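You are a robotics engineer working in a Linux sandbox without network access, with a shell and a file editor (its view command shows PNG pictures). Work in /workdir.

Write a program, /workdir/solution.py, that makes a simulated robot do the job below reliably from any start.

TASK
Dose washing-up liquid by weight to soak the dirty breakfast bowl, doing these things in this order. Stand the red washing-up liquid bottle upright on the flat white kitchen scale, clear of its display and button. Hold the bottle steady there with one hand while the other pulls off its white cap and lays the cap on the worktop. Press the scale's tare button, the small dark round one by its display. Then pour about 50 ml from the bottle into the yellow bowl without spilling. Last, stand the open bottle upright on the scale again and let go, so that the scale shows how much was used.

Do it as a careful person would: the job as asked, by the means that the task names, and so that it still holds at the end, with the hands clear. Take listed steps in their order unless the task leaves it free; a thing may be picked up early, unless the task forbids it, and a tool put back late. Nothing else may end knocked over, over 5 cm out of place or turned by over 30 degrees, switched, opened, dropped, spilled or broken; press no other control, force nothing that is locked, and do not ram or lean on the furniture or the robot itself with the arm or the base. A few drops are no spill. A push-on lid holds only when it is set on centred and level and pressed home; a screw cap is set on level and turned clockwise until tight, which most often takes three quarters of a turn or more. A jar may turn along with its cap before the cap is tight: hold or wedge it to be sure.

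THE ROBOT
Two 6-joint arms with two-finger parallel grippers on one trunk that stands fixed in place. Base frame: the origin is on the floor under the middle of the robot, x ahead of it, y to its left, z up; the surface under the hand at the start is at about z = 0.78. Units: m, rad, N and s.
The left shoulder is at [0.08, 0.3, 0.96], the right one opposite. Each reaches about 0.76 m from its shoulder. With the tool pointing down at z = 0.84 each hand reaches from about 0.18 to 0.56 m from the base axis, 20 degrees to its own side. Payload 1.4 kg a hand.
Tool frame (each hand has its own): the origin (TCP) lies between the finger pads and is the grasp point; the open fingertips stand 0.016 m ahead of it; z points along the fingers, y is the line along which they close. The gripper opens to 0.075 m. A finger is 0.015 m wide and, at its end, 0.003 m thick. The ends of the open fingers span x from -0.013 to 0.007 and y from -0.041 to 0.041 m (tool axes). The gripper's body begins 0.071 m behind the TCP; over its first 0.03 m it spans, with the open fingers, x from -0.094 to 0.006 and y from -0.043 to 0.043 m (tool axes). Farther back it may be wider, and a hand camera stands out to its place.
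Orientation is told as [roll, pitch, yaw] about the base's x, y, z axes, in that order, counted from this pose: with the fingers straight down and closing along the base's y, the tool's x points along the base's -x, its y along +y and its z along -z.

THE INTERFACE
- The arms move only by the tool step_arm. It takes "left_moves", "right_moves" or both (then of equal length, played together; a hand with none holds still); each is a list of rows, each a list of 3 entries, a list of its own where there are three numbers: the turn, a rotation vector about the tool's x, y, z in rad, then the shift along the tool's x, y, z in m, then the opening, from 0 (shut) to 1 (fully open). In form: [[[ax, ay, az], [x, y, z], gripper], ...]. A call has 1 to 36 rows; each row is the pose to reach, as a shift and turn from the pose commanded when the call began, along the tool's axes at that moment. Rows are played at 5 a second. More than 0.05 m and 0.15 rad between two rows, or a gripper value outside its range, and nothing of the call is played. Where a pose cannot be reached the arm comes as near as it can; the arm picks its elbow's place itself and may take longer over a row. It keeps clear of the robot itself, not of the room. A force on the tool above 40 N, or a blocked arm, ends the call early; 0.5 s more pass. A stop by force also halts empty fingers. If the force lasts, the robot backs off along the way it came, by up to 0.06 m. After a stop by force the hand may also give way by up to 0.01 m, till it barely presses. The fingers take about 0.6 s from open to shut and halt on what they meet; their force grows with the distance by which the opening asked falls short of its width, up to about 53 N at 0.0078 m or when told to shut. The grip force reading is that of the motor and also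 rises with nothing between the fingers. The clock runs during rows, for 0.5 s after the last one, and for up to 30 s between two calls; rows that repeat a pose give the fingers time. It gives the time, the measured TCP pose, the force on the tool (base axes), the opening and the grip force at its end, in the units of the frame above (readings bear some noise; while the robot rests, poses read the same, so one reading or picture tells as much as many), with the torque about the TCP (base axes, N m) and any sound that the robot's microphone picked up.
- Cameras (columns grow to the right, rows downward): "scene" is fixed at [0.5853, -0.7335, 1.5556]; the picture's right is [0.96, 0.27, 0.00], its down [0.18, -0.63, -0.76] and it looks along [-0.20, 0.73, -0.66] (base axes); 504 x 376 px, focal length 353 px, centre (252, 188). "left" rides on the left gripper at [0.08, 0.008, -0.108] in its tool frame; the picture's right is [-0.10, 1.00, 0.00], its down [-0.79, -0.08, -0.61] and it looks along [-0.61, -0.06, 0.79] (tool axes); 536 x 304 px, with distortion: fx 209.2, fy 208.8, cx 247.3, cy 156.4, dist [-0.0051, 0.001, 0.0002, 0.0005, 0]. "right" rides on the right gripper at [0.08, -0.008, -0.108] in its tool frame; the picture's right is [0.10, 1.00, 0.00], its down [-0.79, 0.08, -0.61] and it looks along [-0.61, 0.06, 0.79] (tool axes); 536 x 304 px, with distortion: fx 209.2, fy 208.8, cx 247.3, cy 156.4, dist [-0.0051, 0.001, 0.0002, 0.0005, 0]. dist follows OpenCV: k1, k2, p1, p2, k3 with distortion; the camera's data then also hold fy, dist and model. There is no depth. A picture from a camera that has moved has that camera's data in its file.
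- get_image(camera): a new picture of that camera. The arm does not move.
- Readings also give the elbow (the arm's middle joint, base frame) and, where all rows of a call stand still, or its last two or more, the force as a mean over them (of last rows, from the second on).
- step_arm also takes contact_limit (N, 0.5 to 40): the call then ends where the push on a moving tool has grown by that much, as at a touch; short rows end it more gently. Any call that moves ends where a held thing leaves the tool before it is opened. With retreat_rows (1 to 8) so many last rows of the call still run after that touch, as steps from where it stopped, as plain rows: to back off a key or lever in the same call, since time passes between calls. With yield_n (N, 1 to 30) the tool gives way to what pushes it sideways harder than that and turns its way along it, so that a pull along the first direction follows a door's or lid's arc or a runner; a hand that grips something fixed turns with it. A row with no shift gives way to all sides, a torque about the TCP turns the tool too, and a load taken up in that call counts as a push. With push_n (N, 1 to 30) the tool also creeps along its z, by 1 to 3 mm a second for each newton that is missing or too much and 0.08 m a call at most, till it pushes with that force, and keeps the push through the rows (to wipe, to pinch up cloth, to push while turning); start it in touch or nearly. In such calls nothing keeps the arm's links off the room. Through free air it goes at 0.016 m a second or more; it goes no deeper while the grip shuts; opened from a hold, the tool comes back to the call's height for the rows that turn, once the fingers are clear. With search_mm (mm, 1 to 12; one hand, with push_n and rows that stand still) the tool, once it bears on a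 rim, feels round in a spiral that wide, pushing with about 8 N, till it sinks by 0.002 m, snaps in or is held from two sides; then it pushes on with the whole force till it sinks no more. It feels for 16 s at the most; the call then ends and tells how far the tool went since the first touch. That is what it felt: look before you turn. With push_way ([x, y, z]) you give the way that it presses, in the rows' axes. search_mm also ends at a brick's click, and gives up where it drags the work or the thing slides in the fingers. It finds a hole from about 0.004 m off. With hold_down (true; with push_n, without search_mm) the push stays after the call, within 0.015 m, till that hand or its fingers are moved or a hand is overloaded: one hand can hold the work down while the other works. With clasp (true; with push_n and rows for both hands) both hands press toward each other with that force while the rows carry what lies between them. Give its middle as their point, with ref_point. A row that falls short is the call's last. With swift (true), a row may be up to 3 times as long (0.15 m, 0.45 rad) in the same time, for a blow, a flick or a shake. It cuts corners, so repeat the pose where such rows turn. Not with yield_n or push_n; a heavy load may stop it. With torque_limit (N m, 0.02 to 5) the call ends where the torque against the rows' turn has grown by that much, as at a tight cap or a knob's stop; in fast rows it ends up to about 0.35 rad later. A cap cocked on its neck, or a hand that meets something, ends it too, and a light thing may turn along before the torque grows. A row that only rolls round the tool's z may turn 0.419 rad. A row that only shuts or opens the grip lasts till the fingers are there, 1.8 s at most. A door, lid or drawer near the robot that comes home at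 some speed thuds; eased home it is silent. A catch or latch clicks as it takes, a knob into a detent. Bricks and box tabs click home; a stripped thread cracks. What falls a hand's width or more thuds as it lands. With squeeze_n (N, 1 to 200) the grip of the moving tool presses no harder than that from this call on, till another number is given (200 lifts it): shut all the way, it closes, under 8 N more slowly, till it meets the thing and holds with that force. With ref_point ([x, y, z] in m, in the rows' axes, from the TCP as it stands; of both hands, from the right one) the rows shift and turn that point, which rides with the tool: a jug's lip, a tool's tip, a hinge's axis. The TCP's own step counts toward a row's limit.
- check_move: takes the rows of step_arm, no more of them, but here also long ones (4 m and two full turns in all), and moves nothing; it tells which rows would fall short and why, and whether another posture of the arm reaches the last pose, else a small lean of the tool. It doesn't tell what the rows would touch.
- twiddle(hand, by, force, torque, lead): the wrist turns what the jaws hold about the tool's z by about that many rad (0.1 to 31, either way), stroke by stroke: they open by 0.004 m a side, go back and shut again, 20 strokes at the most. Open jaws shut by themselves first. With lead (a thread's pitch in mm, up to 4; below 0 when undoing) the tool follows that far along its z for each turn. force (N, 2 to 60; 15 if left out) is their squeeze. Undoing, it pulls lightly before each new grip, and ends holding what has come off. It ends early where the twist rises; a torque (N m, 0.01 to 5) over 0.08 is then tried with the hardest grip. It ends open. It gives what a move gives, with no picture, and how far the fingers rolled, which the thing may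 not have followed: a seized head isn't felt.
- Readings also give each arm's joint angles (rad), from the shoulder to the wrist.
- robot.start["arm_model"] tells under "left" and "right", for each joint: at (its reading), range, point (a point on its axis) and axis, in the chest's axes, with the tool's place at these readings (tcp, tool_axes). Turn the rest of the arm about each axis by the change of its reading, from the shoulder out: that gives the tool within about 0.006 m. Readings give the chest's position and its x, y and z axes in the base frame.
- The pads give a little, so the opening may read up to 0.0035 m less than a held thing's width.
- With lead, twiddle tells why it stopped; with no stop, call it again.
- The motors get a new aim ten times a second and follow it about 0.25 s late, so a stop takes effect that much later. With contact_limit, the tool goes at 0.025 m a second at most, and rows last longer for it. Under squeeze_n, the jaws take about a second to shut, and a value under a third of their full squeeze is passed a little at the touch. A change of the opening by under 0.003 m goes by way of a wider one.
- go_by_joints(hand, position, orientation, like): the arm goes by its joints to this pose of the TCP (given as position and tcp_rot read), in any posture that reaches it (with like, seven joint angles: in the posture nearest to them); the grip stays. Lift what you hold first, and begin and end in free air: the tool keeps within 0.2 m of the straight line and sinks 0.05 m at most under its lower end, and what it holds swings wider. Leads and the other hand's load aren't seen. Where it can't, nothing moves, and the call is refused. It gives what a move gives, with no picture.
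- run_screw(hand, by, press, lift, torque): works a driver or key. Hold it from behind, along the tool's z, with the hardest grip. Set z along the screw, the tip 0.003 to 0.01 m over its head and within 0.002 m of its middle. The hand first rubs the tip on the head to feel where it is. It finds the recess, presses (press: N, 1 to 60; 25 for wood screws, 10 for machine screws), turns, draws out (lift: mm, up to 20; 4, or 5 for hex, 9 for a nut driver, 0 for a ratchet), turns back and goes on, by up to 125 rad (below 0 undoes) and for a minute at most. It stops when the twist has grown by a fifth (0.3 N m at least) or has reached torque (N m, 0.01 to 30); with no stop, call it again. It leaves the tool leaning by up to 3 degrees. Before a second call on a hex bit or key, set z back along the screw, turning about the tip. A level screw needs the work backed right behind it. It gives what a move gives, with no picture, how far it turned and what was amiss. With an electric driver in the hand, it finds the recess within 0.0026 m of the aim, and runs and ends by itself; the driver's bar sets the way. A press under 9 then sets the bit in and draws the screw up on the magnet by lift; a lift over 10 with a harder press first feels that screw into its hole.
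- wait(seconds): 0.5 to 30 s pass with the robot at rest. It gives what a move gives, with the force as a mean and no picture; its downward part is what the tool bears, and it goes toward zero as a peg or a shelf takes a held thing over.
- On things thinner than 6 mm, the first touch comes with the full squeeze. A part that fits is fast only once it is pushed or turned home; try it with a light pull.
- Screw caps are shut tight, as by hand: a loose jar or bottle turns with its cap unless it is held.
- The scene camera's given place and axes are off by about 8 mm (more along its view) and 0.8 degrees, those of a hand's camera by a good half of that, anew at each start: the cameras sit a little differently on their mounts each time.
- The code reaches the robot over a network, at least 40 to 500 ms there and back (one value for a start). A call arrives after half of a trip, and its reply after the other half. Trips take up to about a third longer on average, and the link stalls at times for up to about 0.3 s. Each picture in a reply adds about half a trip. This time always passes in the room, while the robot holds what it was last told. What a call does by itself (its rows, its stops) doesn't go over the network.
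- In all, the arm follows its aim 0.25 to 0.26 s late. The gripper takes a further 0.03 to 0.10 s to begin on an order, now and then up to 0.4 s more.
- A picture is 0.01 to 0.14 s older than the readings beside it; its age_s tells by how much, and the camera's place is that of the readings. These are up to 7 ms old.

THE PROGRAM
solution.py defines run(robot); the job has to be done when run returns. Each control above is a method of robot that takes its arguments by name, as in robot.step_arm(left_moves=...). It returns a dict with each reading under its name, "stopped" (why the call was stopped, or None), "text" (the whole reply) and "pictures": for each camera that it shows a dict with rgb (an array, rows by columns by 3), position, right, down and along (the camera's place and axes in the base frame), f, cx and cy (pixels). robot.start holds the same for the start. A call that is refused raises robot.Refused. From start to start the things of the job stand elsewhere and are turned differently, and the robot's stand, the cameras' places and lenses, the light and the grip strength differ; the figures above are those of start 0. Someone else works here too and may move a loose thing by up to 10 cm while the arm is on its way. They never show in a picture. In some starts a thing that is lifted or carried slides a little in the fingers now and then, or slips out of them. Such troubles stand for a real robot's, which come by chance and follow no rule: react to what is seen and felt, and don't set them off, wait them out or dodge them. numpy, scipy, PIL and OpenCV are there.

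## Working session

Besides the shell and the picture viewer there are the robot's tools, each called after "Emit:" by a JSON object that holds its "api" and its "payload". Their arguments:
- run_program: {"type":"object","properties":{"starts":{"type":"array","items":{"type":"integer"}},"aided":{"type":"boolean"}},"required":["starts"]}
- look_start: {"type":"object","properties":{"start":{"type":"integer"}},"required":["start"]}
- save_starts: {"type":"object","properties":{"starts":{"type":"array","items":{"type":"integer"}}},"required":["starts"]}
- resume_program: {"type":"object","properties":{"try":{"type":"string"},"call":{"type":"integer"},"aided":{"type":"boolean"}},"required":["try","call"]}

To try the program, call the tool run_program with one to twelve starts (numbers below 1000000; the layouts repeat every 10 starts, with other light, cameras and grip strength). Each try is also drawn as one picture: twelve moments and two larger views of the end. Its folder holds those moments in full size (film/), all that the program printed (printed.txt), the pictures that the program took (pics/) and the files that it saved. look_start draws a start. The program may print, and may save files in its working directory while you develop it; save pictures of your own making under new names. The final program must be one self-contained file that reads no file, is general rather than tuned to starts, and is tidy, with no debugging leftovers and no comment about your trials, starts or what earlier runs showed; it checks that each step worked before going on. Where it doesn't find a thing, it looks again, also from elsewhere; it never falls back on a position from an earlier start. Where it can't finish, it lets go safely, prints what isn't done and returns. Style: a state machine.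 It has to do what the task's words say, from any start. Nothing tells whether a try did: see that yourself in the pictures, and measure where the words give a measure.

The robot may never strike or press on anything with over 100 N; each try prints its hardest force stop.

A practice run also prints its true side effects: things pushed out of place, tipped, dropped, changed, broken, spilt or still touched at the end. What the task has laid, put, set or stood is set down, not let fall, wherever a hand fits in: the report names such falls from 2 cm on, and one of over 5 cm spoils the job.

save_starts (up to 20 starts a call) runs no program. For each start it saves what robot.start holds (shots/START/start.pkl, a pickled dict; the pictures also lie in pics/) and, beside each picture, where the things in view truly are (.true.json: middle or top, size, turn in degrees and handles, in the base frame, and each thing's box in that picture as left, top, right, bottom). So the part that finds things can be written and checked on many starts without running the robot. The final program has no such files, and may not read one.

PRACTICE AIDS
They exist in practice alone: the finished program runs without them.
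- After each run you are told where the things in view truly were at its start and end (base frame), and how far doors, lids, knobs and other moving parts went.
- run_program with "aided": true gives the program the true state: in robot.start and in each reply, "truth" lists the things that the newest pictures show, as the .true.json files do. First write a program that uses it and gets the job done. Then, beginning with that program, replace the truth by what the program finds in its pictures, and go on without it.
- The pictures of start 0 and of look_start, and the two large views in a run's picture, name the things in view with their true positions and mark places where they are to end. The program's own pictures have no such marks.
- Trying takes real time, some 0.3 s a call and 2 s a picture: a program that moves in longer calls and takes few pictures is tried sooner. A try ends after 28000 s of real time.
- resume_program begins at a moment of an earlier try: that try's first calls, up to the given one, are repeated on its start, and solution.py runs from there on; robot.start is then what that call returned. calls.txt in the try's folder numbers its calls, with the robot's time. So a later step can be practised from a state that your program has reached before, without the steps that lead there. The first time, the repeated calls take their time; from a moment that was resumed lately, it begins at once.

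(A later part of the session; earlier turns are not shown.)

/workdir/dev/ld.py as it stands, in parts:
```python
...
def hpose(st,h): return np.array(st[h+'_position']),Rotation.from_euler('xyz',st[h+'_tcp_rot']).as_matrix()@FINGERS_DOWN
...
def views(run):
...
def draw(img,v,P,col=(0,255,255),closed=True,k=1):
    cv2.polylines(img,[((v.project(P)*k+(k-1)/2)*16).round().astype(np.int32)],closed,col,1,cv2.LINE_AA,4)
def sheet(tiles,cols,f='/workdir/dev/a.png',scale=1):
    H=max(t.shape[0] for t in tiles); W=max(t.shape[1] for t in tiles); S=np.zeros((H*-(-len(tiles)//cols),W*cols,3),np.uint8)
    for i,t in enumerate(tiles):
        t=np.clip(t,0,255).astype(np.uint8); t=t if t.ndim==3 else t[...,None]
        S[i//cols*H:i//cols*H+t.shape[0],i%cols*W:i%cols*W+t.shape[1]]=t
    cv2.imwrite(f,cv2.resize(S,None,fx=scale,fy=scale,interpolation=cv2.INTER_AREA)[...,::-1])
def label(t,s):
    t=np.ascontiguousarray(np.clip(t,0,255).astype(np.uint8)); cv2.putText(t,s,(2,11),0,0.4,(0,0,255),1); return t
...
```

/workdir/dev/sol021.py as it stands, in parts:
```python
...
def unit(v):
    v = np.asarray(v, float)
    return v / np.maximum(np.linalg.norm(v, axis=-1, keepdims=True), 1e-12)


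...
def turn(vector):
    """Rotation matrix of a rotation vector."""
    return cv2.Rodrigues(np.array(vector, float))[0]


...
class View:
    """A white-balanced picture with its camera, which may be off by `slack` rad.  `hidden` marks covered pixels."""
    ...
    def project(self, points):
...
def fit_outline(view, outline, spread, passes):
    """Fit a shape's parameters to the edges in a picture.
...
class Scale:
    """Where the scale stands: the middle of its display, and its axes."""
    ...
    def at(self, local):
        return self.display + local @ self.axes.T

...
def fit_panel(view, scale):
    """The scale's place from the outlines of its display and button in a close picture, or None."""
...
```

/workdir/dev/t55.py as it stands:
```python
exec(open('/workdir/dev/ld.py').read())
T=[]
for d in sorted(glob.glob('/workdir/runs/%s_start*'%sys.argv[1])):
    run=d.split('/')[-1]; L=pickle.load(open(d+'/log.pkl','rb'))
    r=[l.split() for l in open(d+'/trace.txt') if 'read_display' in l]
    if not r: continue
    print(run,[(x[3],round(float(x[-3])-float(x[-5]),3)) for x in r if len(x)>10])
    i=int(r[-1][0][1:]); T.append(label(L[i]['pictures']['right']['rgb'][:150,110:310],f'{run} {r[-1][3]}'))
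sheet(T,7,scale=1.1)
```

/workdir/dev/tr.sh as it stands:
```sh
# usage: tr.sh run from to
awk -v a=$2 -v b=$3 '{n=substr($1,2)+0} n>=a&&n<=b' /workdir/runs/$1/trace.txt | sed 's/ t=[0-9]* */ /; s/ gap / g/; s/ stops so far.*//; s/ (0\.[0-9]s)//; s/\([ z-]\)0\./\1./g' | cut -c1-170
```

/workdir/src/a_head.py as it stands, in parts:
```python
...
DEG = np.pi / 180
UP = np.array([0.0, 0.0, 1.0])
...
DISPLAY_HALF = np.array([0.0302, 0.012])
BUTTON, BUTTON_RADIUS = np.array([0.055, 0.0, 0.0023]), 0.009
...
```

Emit:
{"api": "run_program", "payload": {"starts": [100,101,102,103,104,105,106,107,108,109,118,110]}}

```text
start 100: the program ran to its end; ended at 274 s after 201 calls; force stops 0; side effects: none; picture: runs/021_start100/film.png
truly, at the start (base frame, m): washing-up liquid bottle middle [0.498, 0.271, 0.885], turned -137.0 degrees; kitchen scale pan top [0.64, -0.022, 0.798], turned 0.0 degrees; kitchen scale tare button middle [0.695, -0.126, 0.799], slid to -0.0 (shut 0.0, open 0.002); breakfast bowl middle [0.514, -0.326, 0.814], turned -119.0 degrees; washing-up liquid cap middle [0.498, 0.271, 0.985], turned -137.0 degrees; apple middle [0.68, -0.32, 0.813], turned -90.0 degrees; kitchen scale middle [0.64, -0.04, 0.789], turned 0.0 degrees; top pan unit pan drawer middle [0.679, -0.47, 0.668], slid to 0.0 (shut 0.0, open 0.595); lid middle [0.695, -0.56, 0.839], turned -90.0 degrees; food box middle [0.695, -0.56, 0.81], turned -90.0 degrees; tea bag middle [0.72, 0.295, 0.791]; saucer middle [0.72, 0.295, 0.79], turned -90.0 degrees; plastic cup middle [0.69, 0.48, 0.83], turned -90.0 degrees; teaspoon middle [0.7, 0.405, 0.787], turned 6.0 degrees
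truly, at the end (base frame, m): washing-up liquid bottle middle [0.646, -0.022, 0.903], turned -150.0 degrees; kitchen scale pan top [0.64, -0.022, 0.798], turned 0.0 degrees; kitchen scale tare button middle [0.695, -0.126, 0.799], slid to -0.0 (shut 0.0, open 0.002); breakfast bowl middle [0.514, -0.326, 0.814], turned -119.0 degrees; washing-up liquid cap middle [0.477, -0.047, 0.789], turned -156.0 degrees
truly, parts that move: kitchen scale tare button slides from 0 (shut) to 2 (open) mm: -0 at the start, -0 to 1.3 on the way, -0 at the end; top pan unit pan drawer slides from 0 (shut) to 595 (open) mm: 0 at the start, 0 to 0 on the way, 0 at the end; syrup pump slides from 0 (shut) to 14 (open) mm: -0 at the start, -0 to -0 on the way, -0 at the end; top cutlery unit drawer slides from 0 (shut) to 595 (open) mm: 0 at the start, 0 to 0 on the way, 0 at the end; dial turns from 0 (shut) to 355 (open) degrees: 0 at the start, 0 to 0 on the way, 0 at the end; rice cooker heat dial turns from 210 (shut) to 0 (open) degrees: 210 at the start, 210 to 210 on the way, 210 at the end
Done: the scale shows that 48 g were used.

start 101: the program ran to its end; ended at 296 s after 206 calls; force stops 0; side effects: none; picture: runs/021_start101/film.png
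truly, at the start (base frame, m): washing-up liquid bottle middle [0.398, 0.266, 0.885], turned 131.0 degrees; kitchen scale pan top [0.54, -0.022, 0.798], turned 0.0 degrees; kitchen scale tare button middle [0.595, -0.126, 0.799], slid to -0.0 (shut 0.0, open 0.002); breakfast bowl middle [0.335, -0.252, 0.814], turned -2.0 degrees; washing-up liquid cap middle [0.398, 0.266, 0.985], turned 131.0 degrees; tea bag middle [0.62, 0.295, 0.791]; saucer middle [0.62, 0.295, 0.79], turned -90.0 degrees; teaspoon middle [0.6, 0.405, 0.787], turned 6.0 degrees; apple middle [0.58, -0.32, 0.813], turned -90.0 degrees; plastic cup middle [0.59, 0.48, 0.83], turned -90.0 degrees; syrup pump middle [0.701, 0.47, 0.967], slid to -0.0 (shut 0.0, open 0.014); chocolate syrup bottle middle [0.715, 0.47, 0.86], turned 0.0 degrees; teapot middle [0.805, 0.31, 0.839], turned -65.0 degrees; teapot lid middle [0.807, 0.307, 0.909], turned -65.0 degrees; kitchen scale middle [0.54, -0.04, 0.789], turned 0.0 degrees; lid middle [0.595, -0.56, 0.839], turned -90.0 degrees
truly, at the end (base frame, m): washing-up liquid bottle middle [0.544, -0.021, 0.903], turned 134.0 degrees; kitchen scale pan top [0.54, -0.022, 0.798], turned 0.0 degrees; kitchen scale tare button middle [0.595, -0.126, 0.799], slid to -0.0 (shut 0.0, open 0.002); breakfast bowl middle [0.335, -0.252, 0.814], turned -2.0 degrees; washing-up liquid cap middle [0.388, -0.04, 0.789], turned 85.0 degrees
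truly, parts that move: kitchen scale tare button slides from 0 (shut) to 2 (open) mm: -0 at the start, -0 to 0.8 on the way, -0 at the end; syrup pump slides from 0 (shut) to 14 (open) mm: -0 at the start, -0 to -0 on the way, -0 at the end; dial turns from 0 (shut) to 355 (open) degrees: 0 at the start, 0 to 0 on the way, 0 at the end; rice cooker heat dial turns from 210 (shut) to 0 (open) degrees: 210 at the start, 210 to 210 on the way, 210 at the end
Done: the scale shows that 54 g were used.

start 102: the program ran to its end; ended at 297 s after 203 calls; force stops 0; side effects: none; picture: runs/021_start102/film.png
truly, at the start (base frame, m): washing-up liquid bottle middle [0.436, 0.319, 0.885], turned 62.0 degrees; kitchen scale pan top [0.59, 0.028, 0.798], turned 0.0 degrees; breakfast bowl middle [0.487, -0.276, 0.814], turned 77.0 degrees; apple middle [0.63, -0.27, 0.813], turned -90.0 degrees; washing-up liquid cap middle [0.436, 0.319, 0.985], turned 62.0 degrees; lid middle [0.645, -0.51, 0.839], turned -90.0 degrees; food box middle [0.645, -0.51, 0.81], turned -90.0 degrees; rice cooker heat dial middle [0.733, -0.45, 0.832], turned to 210.0 degrees (shut 210.0, open 0.0); plastic cup middle [0.64, 0.53, 0.83], turned -90.0 degrees; kitchen scale middle [0.59, 0.01, 0.789], turned 0.0 degrees; mug middle [0.65, 0.69, 0.827], turned -100.0 degrees; top cutlery unit drawer middle [0.629, 0.583, 0.668], slid to 0.0 (shut 0.0, open 0.595); teaspoon middle [0.65, 0.455, 0.787], turned 6.0 degrees
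truly, at the end (base frame, m): washing-up liquid bottle middle [0.598, 0.03, 0.903], turned 53.0 degrees; kitchen scale pan top [0.59, 0.028, 0.798], turned 0.0 degrees; kitchen scale tare button middle [0.645, -0.076, 0.799], slid to -0.0 (shut 0.0, open 0.002); breakfast bowl middle [0.487, -0.276, 0.814], turned 77.0 degrees; washing-up liquid cap middle [0.434, -0.001, 0.789], turned 26.0 degrees
truly, parts that move: rice cooker heat dial turns from 210 (shut) to 0 (open) degrees: 210 at the start, 210 to 210 on the way, 210 at the end; top cutlery unit drawer slides from 0 (shut) to 595 (open) mm: 0 at the start, 0 to 0 on the way, 0 at the end; top pan unit pan drawer slides from 0 (shut) to 595 (open) mm: 0 at the start, 0 to 0 on the way, 0 at the end; syrup pump slides from 0 (shut) to 14 (open) mm: -0 at the start, -0 to -0 on the way, -0 at the end; dial turns from 0 (shut) to 355 (open) degrees: 0 at the start, 0 to 0 on the way, 0 at the end; crockery cupboard door turns from 0 (shut) to 90 (open) degrees: 0 at the start, 0 to 0 on the way, 0 at the end; kitchen scale tare button slides from 0 (shut) to 2 (open) mm: -0 at the start, -0 to 1.1 on the way, -0 at the end
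Done: the scale shows that 52 g were used.

start 103: the program ran to its end; ended at 354 s after 224 calls; force stops 0; side effects: none; picture: runs/021_start103/film.png
truly, at the start (base frame, m): washing-up liquid bottle middle [0.45, 0.284, 0.885], turned -15.0 degrees; kitchen scale pan top [0.54, 0.028, 0.798], turned 0.0 degrees; kitchen scale tare button middle [0.595, -0.076, 0.799], slid to -0.0 (shut 0.0, open 0.002); breakfast bowl middle [0.424, -0.259, 0.814], turned -176.0 degrees; washing-up liquid cap middle [0.45, 0.284, 0.985], turned -15.0 degrees; apple middle [0.58, -0.27, 0.813], turned -90.0 degrees; lid middle [0.595, -0.51, 0.839], turned -90.0 degrees; food box middle [0.595, -0.51, 0.81], turned -90.0 degrees; rice cooker heat dial middle [0.683, -0.45, 0.832], turned to 210.0 degrees (shut 210.0, open 0.0); saucer middle [0.62, 0.345, 0.79], turned -90.0 degrees; kitchen scale middle [0.54, 0.01, 0.789], turned 0.0 degrees; plastic cup middle [0.59, 0.53, 0.83], turned -90.0 degrees; rice cooker middle [0.813, -0.45, 0.875], turned -90.0 degrees
truly, at the end (base frame, m): washing-up liquid bottle middle [0.55, 0.03, 0.903], turned -27.0 degrees; kitchen scale pan top [0.54, 0.028, 0.798], turned 0.0 degrees; kitchen scale tare button middle [0.595, -0.076, 0.799], slid to -0.0 (shut 0.0, open 0.002); breakfast bowl middle [0.424, -0.259, 0.814], turned -176.0 degrees; washing-up liquid cap middle [0.384, -0.001, 0.789], turned -61.0 degrees
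truly, parts that move: kitchen scale tare button slides from 0 (shut) to 2 (open) mm: -0 at the start, -0 to 1 on the way, -0 at the end; rice cooker heat dial turns from 210 (shut) to 0 (open) degrees: 210 at the start, 210 to 210 on the way, 210 at the end; syrup pump slides from 0 (shut) to 14 (open) mm: -0 at the start, -0 to -0 on the way, -0 at the end; dial turns from 0 (shut) to 355 (open) degrees: 0 at the start, 0 to 0 on the way, 0 at the end
Done: the scale shows that 52 g were used.

start 104: the program ran to its end; ended at 301 s after 230 calls; force stops 0; side effects: none; picture: runs/021_start104/film.png
truly, at the start (base frame, m): washing-up liquid bottle middle [0.476, 0.284, 0.885], turned -67.0 degrees; kitchen scale pan top [0.64, 0.028, 0.798], turned 0.0 degrees; kitchen scale tare button middle [0.695, -0.076, 0.799], slid to -0.0 (shut 0.0, open 0.002); breakfast bowl middle [0.436, -0.183, 0.814], turned 100.0 degrees; washing-up liquid cap middle [0.476, 0.284, 0.985], turned -67.0 degrees; apple middle [0.68, -0.27, 0.813], turned -90.0 degrees; lid middle [0.695, -0.51, 0.839], turned -90.0 degrees; food box middle [0.695, -0.51, 0.81], turned -90.0 degrees; top pan unit pan drawer middle [0.679, -0.42, 0.668], slid to 0.0 (shut 0.0, open 0.595); kitchen scale middle [0.64, 0.01, 0.789], turned 0.0 degrees; rice cooker heat dial middle [0.783, -0.45, 0.832], turned to 210.0 degrees (shut 210.0, open 0.0); tea bag middle [0.72, 0.345, 0.791]; saucer middle [0.72, 0.345, 0.79], turned -90.0 degrees
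truly, at the end (base frame, m): washing-up liquid bottle middle [0.644, 0.029, 0.903], turned -77.0 degrees; kitchen scale pan top [0.64, 0.028, 0.798], turned 0.0 degrees; kitchen scale tare button middle [0.695, -0.076, 0.799], slid to -0.0 (shut 0.0, open 0.002); breakfast bowl middle [0.436, -0.183, 0.814], turned 100.0 degrees; washing-up liquid cap middle [0.49, 0.032, 0.789], turned -70.0 degrees
truly, parts that move: kitchen scale tare button slides from 0 (shut) to 2 (open) mm: -0 at the start, -0 to 1.3 on the way, -0 at the end; top pan unit pan drawer slides from 0 (shut) to 595 (open) mm: 0 at the start, 0 to 0 on the way, 0 at the end; rice cooker heat dial turns from 210 (shut) to 0 (open) degrees: 210 at the start, 210 to 210 on the way, 210 at the end; syrup pump slides from 0 (shut) to 14 (open) mm: -0 at the start, -0 to -0 on the way, -0 at the end; top cutlery unit drawer slides from 0 (shut) to 595 (open) mm: 0 at the start, 0 to 0 on the way, 0 at the end; dial turns from 0 (shut) to 355 (open) degrees: 0 at the start, 0 to 0 on the way, 0 at the end; crockery cupboard door turns from 0 (shut) to 90 (open) degrees: 0 at the start, 0 to 0 on the way, 0 at the end
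Setback in lift: the load has slid down in the fingers
Done: the scale shows that 54 g were used.

start 105: the program ran to its end; ended at 306 s after 214 calls; force stops 0; side effects: none; picture: runs/021_start105/film.png
truly, at the start (base frame, m): washing-up liquid bottle middle [0.485, 0.211, 0.885], turned -136.0 degrees; kitchen scale pan top [0.64, -0.022, 0.798], turned 0.0 degrees; kitchen scale tare button middle [0.695, -0.126, 0.799], slid to -0.0 (shut 0.0, open 0.002); breakfast bowl middle [0.54, -0.287, 0.814], turned -84.0 degrees; washing-up liquid cap middle [0.485, 0.211, 0.985], turned -136.0 degrees; apple middle [0.68, -0.32, 0.813], turned -90.0 degrees; kitchen scale middle [0.64, -0.04, 0.789], turned 0.0 degrees; top pan unit pan drawer middle [0.679, -0.47, 0.668], slid to 0.0 (shut 0.0, open 0.595); lid middle [0.695, -0.56, 0.839], turned -90.0 degrees; food box middle [0.695, -0.56, 0.81], turned -90.0 degrees; tea bag middle [0.72, 0.295, 0.791]; saucer middle [0.72, 0.295, 0.79], turned -90.0 degrees; plastic cup middle [0.69, 0.48, 0.83], turned -90.0 degrees; rice cooker heat dial middle [0.783, -0.5, 0.832], turned to 210.0 degrees (shut 210.0, open 0.0); teaspoon middle [0.7, 0.405, 0.787], turned 6.0 degrees
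truly, at the end (base frame, m): washing-up liquid bottle middle [0.645, -0.021, 0.903], turned -140.0 degrees; kitchen scale pan top [0.64, -0.022, 0.798], turned 0.0 degrees; kitchen scale tare button middle [0.695, -0.126, 0.799], slid to -0.0 (shut 0.0, open 0.002); breakfast bowl middle [0.54, -0.287, 0.814], turned -84.0 degrees; washing-up liquid cap middle [0.482, -0.037, 0.789], turned 178.0 degrees
truly, parts that move: kitchen scale tare button slides from 0 (shut) to 2 (open) mm: -0 at the start, -0 to 0.9 on the way, -0 at the end; top pan unit pan drawer slides from 0 (shut) to 595 (open) mm: 0 at the start, 0 to 0 on the way, 0 at the end; rice cooker heat dial turns from 210 (shut) to 0 (open) degrees: 210 at the start, 210 to 210 on the way, 210 at the end; top cutlery unit drawer slides from 0 (shut) to 595 (open) mm: 0 at the start, 0 to 0 on the way, 0 at the end; syrup pump slides from 0 (shut) to 14 (open) mm: -0 at the start, -0 to -0 on the way, -0 at the end; dial turns from 0 (shut) to 355 (open) degrees: 0 at the start, 0 to 0 on the way, 0 at the end
Done: the scale shows that 51 g were used.

start 106: the program ran to its end; ended at 335 s after 203 calls; force stops 0; side effects: none; picture: runs/021_start106/film.png
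truly, at the start (base frame, m): washing-up liquid bottle middle [0.471, 0.287, 0.885], turned 136.0 degrees; kitchen scale pan top [0.54, 0.028, 0.798], turned 0.0 degrees; kitchen scale tare button middle [0.595, -0.076, 0.799], slid to -0.0 (shut 0.0, open 0.002); breakfast bowl middle [0.448, -0.214, 0.814], turned -6.0 degrees; washing-up liquid cap middle [0.471, 0.287, 0.985], turned 136.0 degrees; apple middle [0.58, -0.27, 0.813], turned -90.0 degrees; lid middle [0.595, -0.51, 0.839], turned -90.0 degrees; food box middle [0.595, -0.51, 0.81], turned -90.0 degrees; rice cooker heat dial middle [0.683, -0.45, 0.832], turned to 210.0 degrees (shut 210.0, open 0.0); tea bag middle [0.62, 0.345, 0.791]; saucer middle [0.62, 0.345, 0.79], turned -90.0 degrees; kitchen scale middle [0.54, 0.01, 0.789], turned 0.0 degrees; plastic cup middle [0.59, 0.53, 0.83], turned -90.0 degrees; rice cooker middle [0.813, -0.45, 0.875], turned -90.0 degrees
truly, at the end (base frame, m): washing-up liquid bottle middle [0.545, 0.036, 0.903], turned 118.0 degrees; kitchen scale pan top [0.54, 0.028, 0.798], turned 0.0 degrees; kitchen scale tare button middle [0.595, -0.076, 0.799], slid to -0.0 (shut 0.0, open 0.002); breakfast bowl middle [0.448, -0.214, 0.814], turned -6.0 degrees; washing-up liquid cap middle [0.378, 0.013, 0.789], turned 90.0 degrees
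truly, parts that move: kitchen scale tare button slides from 0 (shut) to 2 (open) mm: -0 at the start, -0 to 0.1 on the way, -0 at the end; rice cooker heat dial turns from 210 (shut) to 0 (open) degrees: 210 at the start, 210 to 210 on the way, 210 at the end; syrup pump slides from 0 (shut) to 14 (open) mm: -0 at the start, -0 to -0 on the way, -0 at the end; dial turns from 0 (shut) to 355 (open) degrees: 0 at the start, 0 to 0 on the way, 0 at the end
Done: the scale shows that 48 g were used.

start 107: the program ran to its end; ended at 262 s after 202 calls; force stops 0; side effects: none; picture: runs/021_start107/film.png
truly, at the start (base frame, m): washing-up liquid bottle middle [0.403, 0.222, 0.885], turned 36.0 degrees; kitchen scale pan top [0.59, 0.028, 0.798], turned 0.0 degrees; kitchen scale tare button middle [0.645, -0.076, 0.799], slid to -0.0 (shut 0.0, open 0.002); breakfast bowl middle [0.482, -0.293, 0.814], turned -103.0 degrees; washing-up liquid cap middle [0.403, 0.222, 0.985], turned 36.0 degrees; tea bag middle [0.67, 0.345, 0.791]; saucer middle [0.67, 0.345, 0.79], turned -90.0 degrees; apple middle [0.63, -0.27, 0.813], turned -90.0 degrees; teaspoon middle [0.65, 0.455, 0.787], turned 6.0 degrees; plastic cup middle [0.64, 0.53, 0.83], turned -90.0 degrees; kitchen scale middle [0.59, 0.01, 0.789], turned 0.0 degrees; lid middle [0.645, -0.51, 0.839], turned -90.0 degrees; food box middle [0.645, -0.51, 0.81], turned -90.0 degrees; syrup pump middle [0.751, 0.52, 0.967], slid to -0.0 (shut 0.0, open 0.014); chocolate syrup bottle middle [0.765, 0.52, 0.86], turned 0.0 degrees; measuring jug middle [0.83, 0.15, 0.852], turned -60.0 degrees
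truly, at the end (base frame, m): washing-up liquid bottle middle [0.598, 0.027, 0.903], turned 43.0 degrees; kitchen scale pan top [0.59, 0.028, 0.798], turned 0.0 degrees; kitchen scale tare button middle [0.645, -0.076, 0.799], slid to -0.0 (shut 0.0, open 0.002); breakfast bowl middle [0.482, -0.293, 0.814], turned -103.0 degrees; washing-up liquid cap middle [0.438, 0.004, 0.789], turned 10.0 degrees
truly, parts that move: kitchen scale tare button slides from 0 (shut) to 2 (open) mm: -0 at the start, -0 to 1.1 on the way, -0 at the end; syrup pump slides from 0 (shut) to 14 (open) mm: -0 at the start, -0 to -0 on the way, -0 at the end; top pan unit pan drawer slides from 0 (shut) to 595 (open) mm: 0 at the start, 0 to 0 on the way, 0 at the end; dial turns from 0 (shut) to 355 (open) degrees: 0 at the start, 0 to 0 on the way, 0 at the end; rice cooker heat dial turns from 210 (shut) to 0 (open) degrees: 210 at the start, 210 to 210 on the way, 210 at the end
Done: the scale shows that 53 g were used.

start 108: the program ran to its end; ended at 297 s after 208 calls; force stops 0; side effects: none; picture: runs/021_start108/film.png
truly, at the start (base frame, m): washing-up liquid bottle middle [0.444, 0.301, 0.885], turned -97.0 degrees; kitchen scale pan top [0.59, 0.078, 0.798], turned 0.0 degrees; kitchen scale tare button middle [0.645, -0.026, 0.799], slid to -0.0 (shut 0.0, open 0.002); breakfast bowl middle [0.436, -0.174, 0.814], turned 144.0 degrees; apple middle [0.63, -0.22, 0.813], turned -90.0 degrees; lid middle [0.645, -0.46, 0.839], turned -90.0 degrees; food box middle [0.645, -0.46, 0.81], turned -90.0 degrees; washing-up liquid cap middle [0.444, 0.301, 0.985], turned -97.0 degrees; rice cooker heat dial middle [0.733, -0.4, 0.832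], turned to 210.0 degrees (shut 210.0, open 0.0); plastic cup middle [0.64, 0.58, 0.83], turned -90.0 degrees; kitchen scale middle [0.59, 0.06, 0.789], turned 0.0 degrees; teaspoon middle [0.65, 0.505, 0.787], turned 6.0 degrees; top cutlery unit drawer middle [0.629, 0.633, 0.668], slid to 0.0 (shut 0.0, open 0.595); mug middle [0.65, 0.74, 0.827], turned -100.0 degrees
truly, at the end (base frame, m): washing-up liquid bottle middle [0.593, 0.089, 0.903], turned -96.0 degrees; kitchen scale pan top [0.59, 0.078, 0.798], turned 0.0 degrees; breakfast bowl middle [0.436, -0.174, 0.814], turned 144.0 degrees; washing-up liquid cap middle [0.411, 0.045, 0.789], turned -144.0 degrees
truly, parts that move: kitchen scale tare button slides from 0 (shut) to 2 (open) mm: -0 at the start, -0 to 1.3 on the way, -0 at the end; rice cooker heat dial turns from 210 (shut) to 0 (open) degrees: 210 at the start, 210 to 210 on the way, 210 at the end; top cutlery unit drawer slides from 0 (shut) to 595 (open) mm: 0 at the start, 0 to 0 on the way, 0 at the end; top pan unit pan drawer slides from 0 (shut) to 595 (open) mm: 0 at the start, 0 to 0 on the way, 0 at the end; syrup pump slides from 0 (shut) to 14 (open) mm: -0 at the start, -0 to -0 on the way, -0 at the end; dial turns from 0 (shut) to 355 (open) degrees: 0 at the start, 0 to 0 on the way, 0 at the end; crockery cupboard door turns from 0 (shut) to 90 (open) degrees: 0 at the start, 0 to 0 on the way, 0 at the end
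Done: the scale shows that 53 g were used.

start 109: the program ran to its end; ended at 312 s after 235 calls; force stops 0; side effects: none; picture: runs/021_start109/film.png
truly, at the start (base frame, m): washing-up liquid bottle middle [0.558, 0.229, 0.885], turned 62.0 degrees; kitchen scale pan top [0.64, -0.022, 0.798], turned 0.0 degrees; kitchen scale tare button middle [0.695, -0.126, 0.799], slid to -0.0 (shut 0.0, open 0.002); breakfast bowl middle [0.488, -0.33, 0.814], turned -16.0 degrees; washing-up liquid cap middle [0.558, 0.229, 0.985], turned 62.0 degrees; apple middle [0.68, -0.32, 0.813], turned -90.0 degrees; tea bag middle [0.72, 0.295, 0.791]; saucer middle [0.72, 0.295, 0.79], turned -90.0 degrees; plastic cup middle [0.69, 0.48, 0.83], turned -90.0 degrees; teaspoon middle [0.7, 0.405, 0.787], turned 6.0 degrees; kitchen scale middle [0.64, -0.04, 0.789], turned 0.0 degrees; lid middle [0.695, -0.56, 0.839], turned -90.0 degrees; food box middle [0.695, -0.56, 0.81], turned -90.0 degrees; rice cooker heat dial middle [0.783, -0.5, 0.832], turned to 210.0 degrees (shut 210.0, open 0.0); syrup pump middle [0.801, 0.47, 0.967], slid to -0.0 (shut 0.0, open 0.014)
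truly, at the end (base frame, m): washing-up liquid bottle middle [0.645, -0.017, 0.903], turned 42.0 degrees; kitchen scale pan top [0.64, -0.022, 0.798], turned 0.0 degrees; kitchen scale tare button middle [0.695, -0.126, 0.799], slid to -0.0 (shut 0.0, open 0.002); breakfast bowl middle [0.488, -0.33, 0.814], turned -16.0 degrees; washing-up liquid cap middle [0.467, -0.045, 0.789], turned 0.0 degrees
truly, parts that move: kitchen scale tare button slides from 0 (shut) to 2 (open) mm: -0 at the start, -0 to 1.4 on the way, -0 at the end; rice cooker heat dial turns from 210 (shut) to 0 (open) degrees: 210 at the start, 210 to 210 on the way, 210 at the end; syrup pump slides from 0 (shut) to 14 (open) mm: -0 at the start, -0 to -0 on the way, -0 at the end; top pan unit pan drawer slides from 0 (shut) to 595 (open) mm: 0 at the start, 0 to 0 on the way, 0 at the end; top cutlery unit drawer slides from 0 (shut) to 595 (open) mm: 0 at the start, 0 to 0 on the way, 0 at the end; dial turns from 0 (shut) to 355 (open) degrees: 0 at the start, 0 to 0 on the way, 0 at the end; crockery cupboard door turns from 0 (shut) to 90 (open) degrees: 0 at the start, 0 to 0 on the way, 0 at the end
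Setback in place: the bottle has slid down in the fingers
Done: the scale shows that 47 g were used.

start 118: the program ran to its end; ended at 268 s after 199 calls; force stops 0; side effects: none; picture: runs/021_start118/film.png
truly, at the start (base frame, m): washing-up liquid bottle middle [0.444, 0.301, 0.885], turned -97.0 degrees; kitchen scale pan top [0.59, 0.078, 0.798], turned 0.0 degrees; kitchen scale tare button middle [0.645, -0.026, 0.799], slid to -0.0 (shut 0.0, open 0.002); breakfast bowl middle [0.436, -0.174, 0.814], turned 144.0 degrees; apple middle [0.63, -0.22, 0.813], turned -90.0 degrees; lid middle [0.645, -0.46, 0.839], turned -90.0 degrees; food box middle [0.645, -0.46, 0.81], turned -90.0 degrees; washing-up liquid cap middle [0.444, 0.301, 0.985], turned -97.0 degrees; rice cooker heat dial middle [0.733, -0.4, 0.832], turned to 210.0 degrees (shut 210.0, open 0.0); plastic cup middle [0.64, 0.58, 0.83], turned -90.0 degrees; kitchen scale middle [0.59, 0.06, 0.789], turned 0.0 degrees; teaspoon middle [0.65, 0.505, 0.787], turned 6.0 degrees; mug middle [0.65, 0.74, 0.827], turned -100.0 degrees; top cutlery unit drawer middle [0.629, 0.633, 0.668], slid to 0.0 (shut 0.0, open 0.595)
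truly, at the end (base frame, m): washing-up liquid bottle middle [0.597, 0.087, 0.903], turned -104.0 degrees; kitchen scale pan top [0.59, 0.078, 0.798], turned 0.0 degrees; breakfast bowl middle [0.436, -0.174, 0.814], turned 144.0 degrees; washing-up liquid cap middle [0.415, 0.051, 0.789], turned -124.0 degrees
truly, parts that move: kitchen scale tare button slides from 0 (shut) to 2 (open) mm: -0 at the start, -0 to 1.2 on the way, -0 at the end; rice cooker heat dial turns from 210 (shut) to 0 (open) degrees: 210 at the start, 210 to 210 on the way, 210 at the end; top cutlery unit drawer slides from 0 (shut) to 595 (open) mm: 0 at the start, 0 to 0 on the way, 0 at the end; top pan unit pan drawer slides from 0 (shut) to 595 (open) mm: 0 at the start, 0 to 0 on the way, 0 at the end; syrup pump slides from 0 (shut) to 14 (open) mm: -0 at the start, -0 to -0 on the way, -0 at the end; dial turns from 0 (shut) to 355 (open) degrees: 0 at the start, 0 to 0 on the way, 0 at the end; crockery cupboard door turns from 0 (shut) to 90 (open) degrees: 0 at the start, 0 to 0 on the way, 0 at the end
Done: the scale shows that 52 g were used.

start 110: the program ran to its end; ended at 294 s after 196 calls; force stops 0; side effects: none; picture: runs/021_start110/film.png
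truly, at the start (base frame, m): washing-up liquid bottle middle [0.498, 0.271, 0.885], turned -137.0 degrees; kitchen scale pan top [0.64, -0.022, 0.798], turned 0.0 degrees; kitchen scale tare button middle [0.695, -0.126, 0.799], slid to -0.0 (shut 0.0, open 0.002); breakfast bowl middle [0.514, -0.326, 0.814], turned -119.0 degrees; washing-up liquid cap middle [0.498, 0.271, 0.985], turned -137.0 degrees; apple middle [0.68, -0.32, 0.813], turned -90.0 degrees; kitchen scale middle [0.64, -0.04, 0.789], turned 0.0 degrees; top pan unit pan drawer middle [0.679, -0.47, 0.668], slid to 0.0 (shut 0.0, open 0.595); lid middle [0.695, -0.56, 0.839], turned -90.0 degrees; food box middle [0.695, -0.56, 0.81], turned -90.0 degrees; tea bag middle [0.72, 0.295, 0.791]; saucer middle [0.72, 0.295, 0.79], turned -90.0 degrees; plastic cup middle [0.69, 0.48, 0.83], turned -90.0 degrees; rice cooker heat dial middle [0.783, -0.5, 0.832], turned to 210.0 degrees (shut 210.0, open 0.0); teaspoon middle [0.7, 0.405, 0.787], turned 6.0 degrees
truly, at the end (base frame, m): washing-up liquid bottle middle [0.644, -0.02, 0.903], turned -154.0 degrees; kitchen scale pan top [0.64, -0.022, 0.798], turned 0.0 degrees; kitchen scale tare button middle [0.695, -0.126, 0.799], slid to -0.0 (shut 0.0, open 0.002); breakfast bowl middle [0.514, -0.326, 0.814], turned -119.0 degrees; washing-up liquid cap middle [0.464, -0.054, 0.789], turned 167.0 degrees
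truly, parts that move: kitchen scale tare button slides from 0 (shut) to 2 (open) mm: -0 at the start, -0 to 1.1 on the way, -0 at the end; top pan unit pan drawer slides from 0 (shut) to 595 (open) mm: 0 at the start, 0 to 0 on the way, 0 at the end; rice cooker heat dial turns from 210 (shut) to 0 (open) degrees: 210 at the start, 210 to 210 on the way, 210 at the end; syrup pump slides from 0 (shut) to 14 (open) mm: -0 at the start, -0 to -0 on the way, -0 at the end; top cutlery unit drawer slides from 0 (shut) to 595 (open) mm: 0 at the start, 0 to 0 on the way, 0 at the end; dial turns from 0 (shut) to 355 (open) degrees: 0 at the start, 0 to 0 on the way, 0 at the end
Done: the scale shows that 50 g were used.
```

```bash
cd /workdir; awk '/== TARE/{p=1} /== LIFT/{p=0} p' runs/021_start106/trace.txt | sed 's/ t=[0-9]* */ /; s/ ([0-9.]*s)//; s/\([ z-]\)0\./\1./g' | cut -c1-100; cat dev/t57.py; python3 dev/t55.py 021
```

```text
#85 == TARE 
#86 r 1r .188 -.149 1.078 cmd 0 2 2 gap .1  
#87 r 13r .463 -.103 .901 cmd 1 -2 -4 gap .1  
#88 r 1r .464 -.107 .896 cmd 1 -1 -3 gap .1  
#89 find_scale .593 -.073 .800 rot 0 0 0 q .8828
#89 fit_panel .597 -.073 .798 rot 2 1 1 q 24 36
#90 r 9r .573 -.080 .834 cmd 2 -1 -4 gap .1  
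#91 find_scale .598 -.076 .799 rot 0 0 1 q .7902
#91 fit_panel .597 -.076 .799 rot 2 0 0 q 23 34
#92 r 2r .589 -.085 .824 cmd 1 -0 -5 gap .1  
#93 r 2r .588 -.085 .818 cmd 2 1 -5 gap .1  
#94 r 2r .588 -.084 .814 cmd 1 0 -5 gap .1  
#95 r 2r .591 -.084 .813 cmd -1 -0 -9 gap .1  
#96 r 2r .593 -.081 .812 cmd -5 -3 -14 gap .1  heard: click
#97 r 2r .587 -.085 .833 cmd 1 1 8 gap .1  
#98 r 3r .556 -.083 .852 cmd -0 1 7 gap .1  
#99 find_scale .598 -.073 .799 rot 0 0 0 q .7863
#99 fit_panel .595 -.072 .800 rot 2 1 1 q 24 34
#99 read_display 0 q .8480 9 .8590 6 .8820 0
#100 r 3r .531 -.079 .868 cmd -1 3 6 gap .1  
#101 find_scale .593 -.073 .801 rot 0 0 1 q .7994
#101 fit_panel .593 -.071 .801 rot 2 1 1 q 24 28
#101 read_display 0 q .8440 9 .8540 6 .8770 0
import glob,re,sys,numpy as np
for d in sorted(glob.glob('runs/%s_start*'%sys.argv[1])):
    t=open(d+'/trace.txt').read().split('== TARE')
    for part in t[1:]:
        L=part.split('==')[0].splitlines(); ii=[i for i,l in enumerate(L) if 'fit_panel' in l]
        if len(ii)<3: continue
        b=np.array(L[ii[1]].split()[3:6],float); P=[(np.array(l.split()[4:7],float),'click' in l) for l in L[ii[1]+1:ii[2]] if re.search(r' r \d+r',l)]
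        z=min(p[2] for p,c in P); first=[p for p,c in P if p[2]<z+.0031][0]; k=[i for i,(p,c) in enumerate(P) if c]
        yaw=np.arctan2(b[1]+.3,b[0]-.06); e=np.array([[np.cos(yaw),np.sin(yaw),0],[-np.sin(yaw),np.cos(yaw),0],[0,0,1]])
        print(d[5:].replace('_start','_'),(1e3*e@(first-b)).round().astype(int),'' if k else 'MISS',end='; ')
021_start100 [('0', 0.021), ('0', 0.016), ('-48', 0.021), ('-48', 0.015)]
021_start101 [('0', 0.024), ('0', 0.027), ('-54', 0.032), ('-54', 0.031)]
021_start102 [('0', 0.021), ('0', 0.029), ('-52', 0.029), ('-52', 0.034)]
021_start103 [('0', 0.02), ('0', 0.022), ('None', 0.024), ('-52', 0.025), ('-52', 0.024)]
021_start104 [('0', 0.021), ('0', 0.028), ('-54', 0.028), ('-54', 0.031)]
021_start105 [('0', 0.024), ('0', 0.018), ('-51', 0.034), ('-51', 0.018)]
021_start106 [('0', 0.023), ('0', 0.023), ('-48', 0.014), ('-48', 0.015)]
021_start107 [('0', 0.022), ('0', 0.026), ('-53', 0.032), ('-53', 0.038)]
021_start108 [('0', 0.023), ('0', 0.023), ('-53', 0.028), ('-53', 0.028)]
021_start109 [('0', 0.021), ('0', 0.018), ('-47', 0.016), ('-47', 0.049)]
021_start110 [('0', 0.022), ('0', 0.017), ('-50', 0.018), ('-50', 0.021)]
021_start118 [('0', 0.023), ('0', 0.022), ('-52', 0.023), ('-52', 0.025)]
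```

View /workdir/dev/a.png

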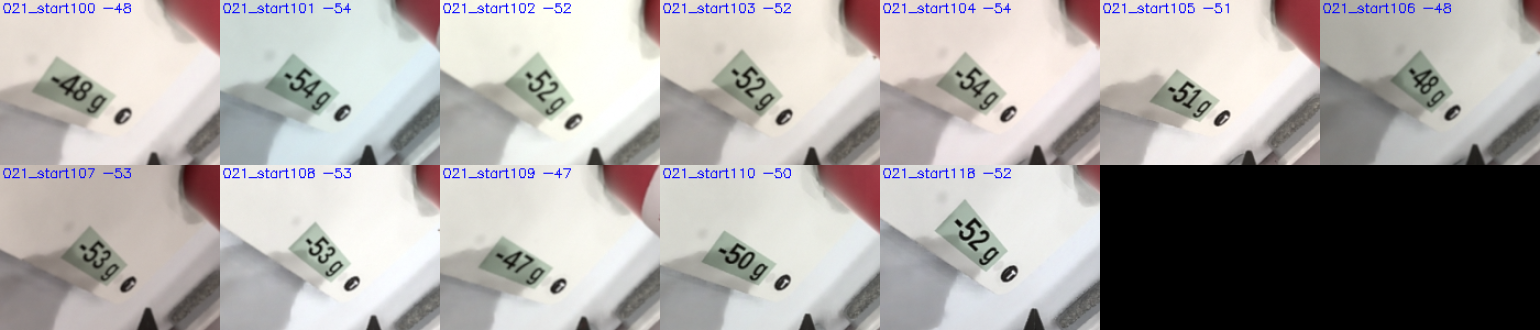

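```bash
cd /workdir; python3 dev/t57.py 021; echo; python3 dev/t57.py 020; echo; for r in runs/021_*; do echo -n "$(basename $r) "; grep "fit_panel" $r/trace.txt | sed 's/.* q //; s/ (.*//; s/ /\//' | tr '\n' ' '; grep read_display $r/trace.txt | awk '{printf "%s ",substr($(NF-2),2,4)}'; echo -n " neck "; grep axes_by_neck $r/trace.txt | sed 's/.* q //' | awk '{if(NR==1)f=$0; if(NR==1||$1<m)m=$1} END{printf "%s min %.2f",f,m}'; echo; done; grep -B4 "read_display None" runs/021_start103/trace.txt | cut -c1-110
```

```text
021_100 [-10  -3  13] ; 021_101 [-11  -5  13] ; 021_102 [-11  -6  13] ; 021_103 [-10  -4  14] ; 021_104 [-12  -3  13] ; 021_105 [-12  -5  14] ; 021_106 [-11  -4  15] ; 021_107 [-11  -4  15] ; 021_108 [-10  -5  13] ; 021_109 [-11  -6  15] ; 021_110 [-11  -4  12] ; 021_118 [-11  -6  12] ; 
020_31 [-12  -4  14] ; 020_48 [-9 -5 13] ; 020_50 [-9 -4 14] ; 020_54 [-10  -4  15] ; 020_58 [-12  -3  13] ; 020_59 [-11  -3  14] ; 020_60 [-9 -4 13] ; 020_61 [-8 -5 13] ; 020_62 [-9 -4 13] ; 020_63 [-10  -5  14] ; 020_65 [-15  -4  16] ; 020_69 [-9 -4 12] ; 
021_start100 24/36 23/32 21/33 24/27 24/36 21/34 24/36 .894 .887 .837 .855  neck 0.7703 -21 -8 (0.0s) min 0.52
021_start101 24/36 21/36 24/34 23/24 24/36 24/36 24/36 .893 .873 .808 .809  neck 0.7028 -5 2 (0.0s) min 0.70
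021_start102 24/36 23/34 22/34 24/25 24/36 24/35 24/36 .886 .864 .823 .811  neck 0.6972 -9 7 (0.0s) min 0.58
021_start103 24/36 24/24 24/34 24/30 24/36 20/24 24/36 24/35 .905 .873 .502 .827 .819  neck 0.7551 -20 -8 (0.0s) min 0.47
021_start104 24/36 21/36 22/36 24/27 24/36 23/35 24/32 .890 .876 .817 .823  neck 0.6796 -8 -7 (0.0s) min 0.68
021_start105 24/36 21/36 24/36 24/24 24/36 23/34 24/35 .879 .912 .746 .747  neck 0.7161 -6 -5 (0.0s) min 0.60
021_start106 24/36 23/34 24/34 24/28 24/36 24/36 24/35 .882 .877 .823 .843  neck 0.5473 -20 -7 (0.0s) min 0.55
021_start107 24/36 23/36 23/33 24/24 24/36 23/34 23/29 .885 .879 .828 .836  neck 0.7265 -6 15 (0.0s) min 0.69
021_start108 24/36 24/32 24/33 24/34 24/36 24/34 24/34 .916 .879 .844 .853  neck 0.4652 -39 -6 (0.0s) min 0.45
021_start109 24/36 23/33 23/35 24/23 24/36 21/34 24/35 .880 .905 .821 .828  neck 0.7889 -11 -4 (0.0s) min 0.59
021_start110 24/36 24/34 23/33 24/25 24/36 24/34 24/31 .889 .902 .858 .861  neck 0.6788 -26 -12 (0.0s) min 0.51
021_start118 24/36 24/32 24/35 24/31 24/36 24/34 24/34 .902 .877 .817 .826  neck 0.5719 -34 -14 (0.0s) min 0.57
#216 t=339   fit_panel 0.597 -0.072 0.815 rot 2 -2 0 q 24 36 (0.0s)
#217 t=342    r 7r 0.550 -0.079 0.865 cmd 3 0 -3 gap 0.1  
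#218 t=342   find_scale 0.610 -0.074 0.805 rot 0 0 0 q 0.7760 (0.4s)
#218 t=342   fit_panel 0.607 -0.073 0.807 rot -3 2 -1 q 20 24 (0.1s)
#218 t=342   read_display None q 0.4770 1 0.4780 5 0.5020 7 (1.1s)
```

```bash
cd /workdir; cat > dev/t68.py <<'E'
exec(open('/workdir/dev/ld.py').read())
import re
tiles=[]; seen=set(); O=[]; S=[]
for r in sorted(glob.glob('/workdir/runs/0[12][01789]_*'),reverse=True):
    run=os.path.basename(r); k=int(r.split('start')[1])
    if k in seen or run[:3] in('010','011') or k in(53,55): continue
    seen.add(k); first=True; prev=None
    for v in views(run):
        if v.state=='DOSE' and first:
            first=False; n=[l for l in v.notes if 'neck' in l][0].split(' q ')[1].split(); sh=np.array(n[1:3],float)
            p,R=hpose(v.d['state'],'right'); neck=p+R@turn([0,-14*DEG,0])@[-.08,0,0]; u=(v.project(neck+.01*UP)-v.project(neck))
            O.append((k,*sh,*u,sh@u/(u@u),np.cross(unit(u),sh)))
        if run[:3]=='021' and v.cam=='right' and v.state in('TARE','WEIGH'):
            def g(name):
                n=[l for l in v.notes if name in l][-1]; a=[float(x) for x in re.findall(r'-?\d+\.?\d*',n.split(name)[1])]; return np.array(a[:3]),np.array(a[3:6])
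            v.d=None; S.append((run,v.i,v.state,v.__dict__,g('find_scale'),g('fit_panel')))
pickle.dump(S,open('/tmp/panel21.pkl','wb'))
O=np.array(O); print(' | '.join(' '.join(f'{x:.0f}' for x in o) for o in O)); print(O.mean(0),O.std(0))
E
python3 dev/t68.py 2>&1 | grep -v Deprec; cat > dev/t69.py <<'E'
exec(open('/workdir/dev/ld.py').read())
tiles=[]
for run,i,state,vd,rough,res in pickle.load(open('/tmp/panel21.pkl','rb')):
    v=View.__new__(View); v.__dict__=vd; b,r=rough; A=turn(r*DEG); m=Scale(b-A@BUTTON,A)
    p=fit_panel(v,m)
    if fit_panel.q[1]<int(sys.argv[1]):
        print(run,i,fit_panel.q)
        k=5; im=np.ascontiguousarray(cv2.resize(v.rgb,None,fx=k,fy=k).astype(np.uint8)); P,E,w,x=fit_outline.dbg
        draw(im,v,m.at(np.array([[1,1,0],[1,-1,0],[-1,-1,0],[-1,1,0]])*[*DISPLAY_HALF,0]),(0,0,255),k=k)
        for p,e_,ww in zip(P,E,w): cv2.circle(im,tuple((p*k+2).astype(int).tolist()),3,(0,200,0),-1); ww and cv2.circle(im,tuple((e_*k+2).astype(int).tolist()),2,(255,0,255),-1)
        c=np.maximum((P[:36].mean(0)*k).astype(int)-[220,200],0); tiles.append(label(im[c[1]:c[1]+420,c[0]:c[0]+520],f'{run} {i}'))
if tiles: sheet(tiles[:6],3)
E
python3 dev/t69.py 26
```

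```text
  O.append((k,*sh,*u,sh@u/(u@u),np.cross(unit(u),sh)))
118 -34 -14 -15 -8 2 -3 | 110 -26 -12 -10 -3 3 3 | 109 -11 -4 -9 -3 1 0 | 108 -39 -6 -15 -8 2 -13 | 107 -6 15 -9 -6 -0 -16 | 106 -20 -7 -9 -5 2 -3 | 105 -6 -5 -9 -5 1 2 | 104 -8 -7 -13 -6 1 3 | 103 -20 -8 -10 -3 2 1 | 102 -9 7 -10 -5 0 -10 | 101 -5 2 -8 -6 0 -4 | 100 -21 -8 -8 -3 3 1 | 69 -12 -3 -9 -3 1 -1 | 65 -11 5 -10 -5 1 -9 | 63 -22 -7 -10 -4 2 -1 | 62 -9 1 -9 -6 1 -6 | 61 -1 5 -8 -5 -0 -5 | 60 -22 -11 -10 -3 2 3 | 59 -13 -4 -9 -3 1 -0 | 58 -26 -19 -11 -6 3 5 | 54 -2 0 -11 -6 0 -1 | 50 -21 -11 -9 -3 2 3 | 48 -19 -7 -11 -5 2 -1 | 31 -2 1 -9 -5 0 -2 | 56 -19 -2 -8 -4 2 -7 | 52 -7 1 -10 -7 0 -5 | 51 -2 6 -9 -5 -0 -6 | 38 -17 -4 -10 -5 2 -4 | 7 2 10 -9 -4 -1 -8 | 49 -13 -9 -9 -3 2 4 | 47 -1 13 -9 -5 -1 -12 | 46 -17 -7 -8 -5 2 -3 | 45 -10 -6 -9 -5 1 1 | 42 -13 -4 -11 -6 1 -2 | 41 -3 0 -9 -6 0 -2 | 4 -3 -6 -13 -7 0 4 | 37 -4 13 -9 -5 -0 -13 | 34 -3 -7 -11 -6 0 5 | 22 -8 0 -11 -4 1 -3 | 9 -8 -7 -9 -3 1 4 | 8 -19 -7 -11 -5 2 -2 | 43 -23 -11 -10 -3 3 5 | 40 -24 -16 -10 -4 3 7 | 39 -10 -7 -9 -3 1 3 | 36 -20 -6 -9 -5 2 -5
[ 59.9778 -13.0444  -3.4     -9.8438  -4.806    1.1721  -2.1289] [31.4964  9.2399  7.4548  1.5931  1.3371  0.9681  5.3511]
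021_start109 130 (np.int64(24), np.int64(23))
021_start105 103 (np.int64(24), np.int64(25))
021_start103 94 (np.int64(24), np.int64(24))
021_start103 218 (np.int64(23), np.int64(21))
021_start102 105 (np.int64(24), np.int64(24))
```

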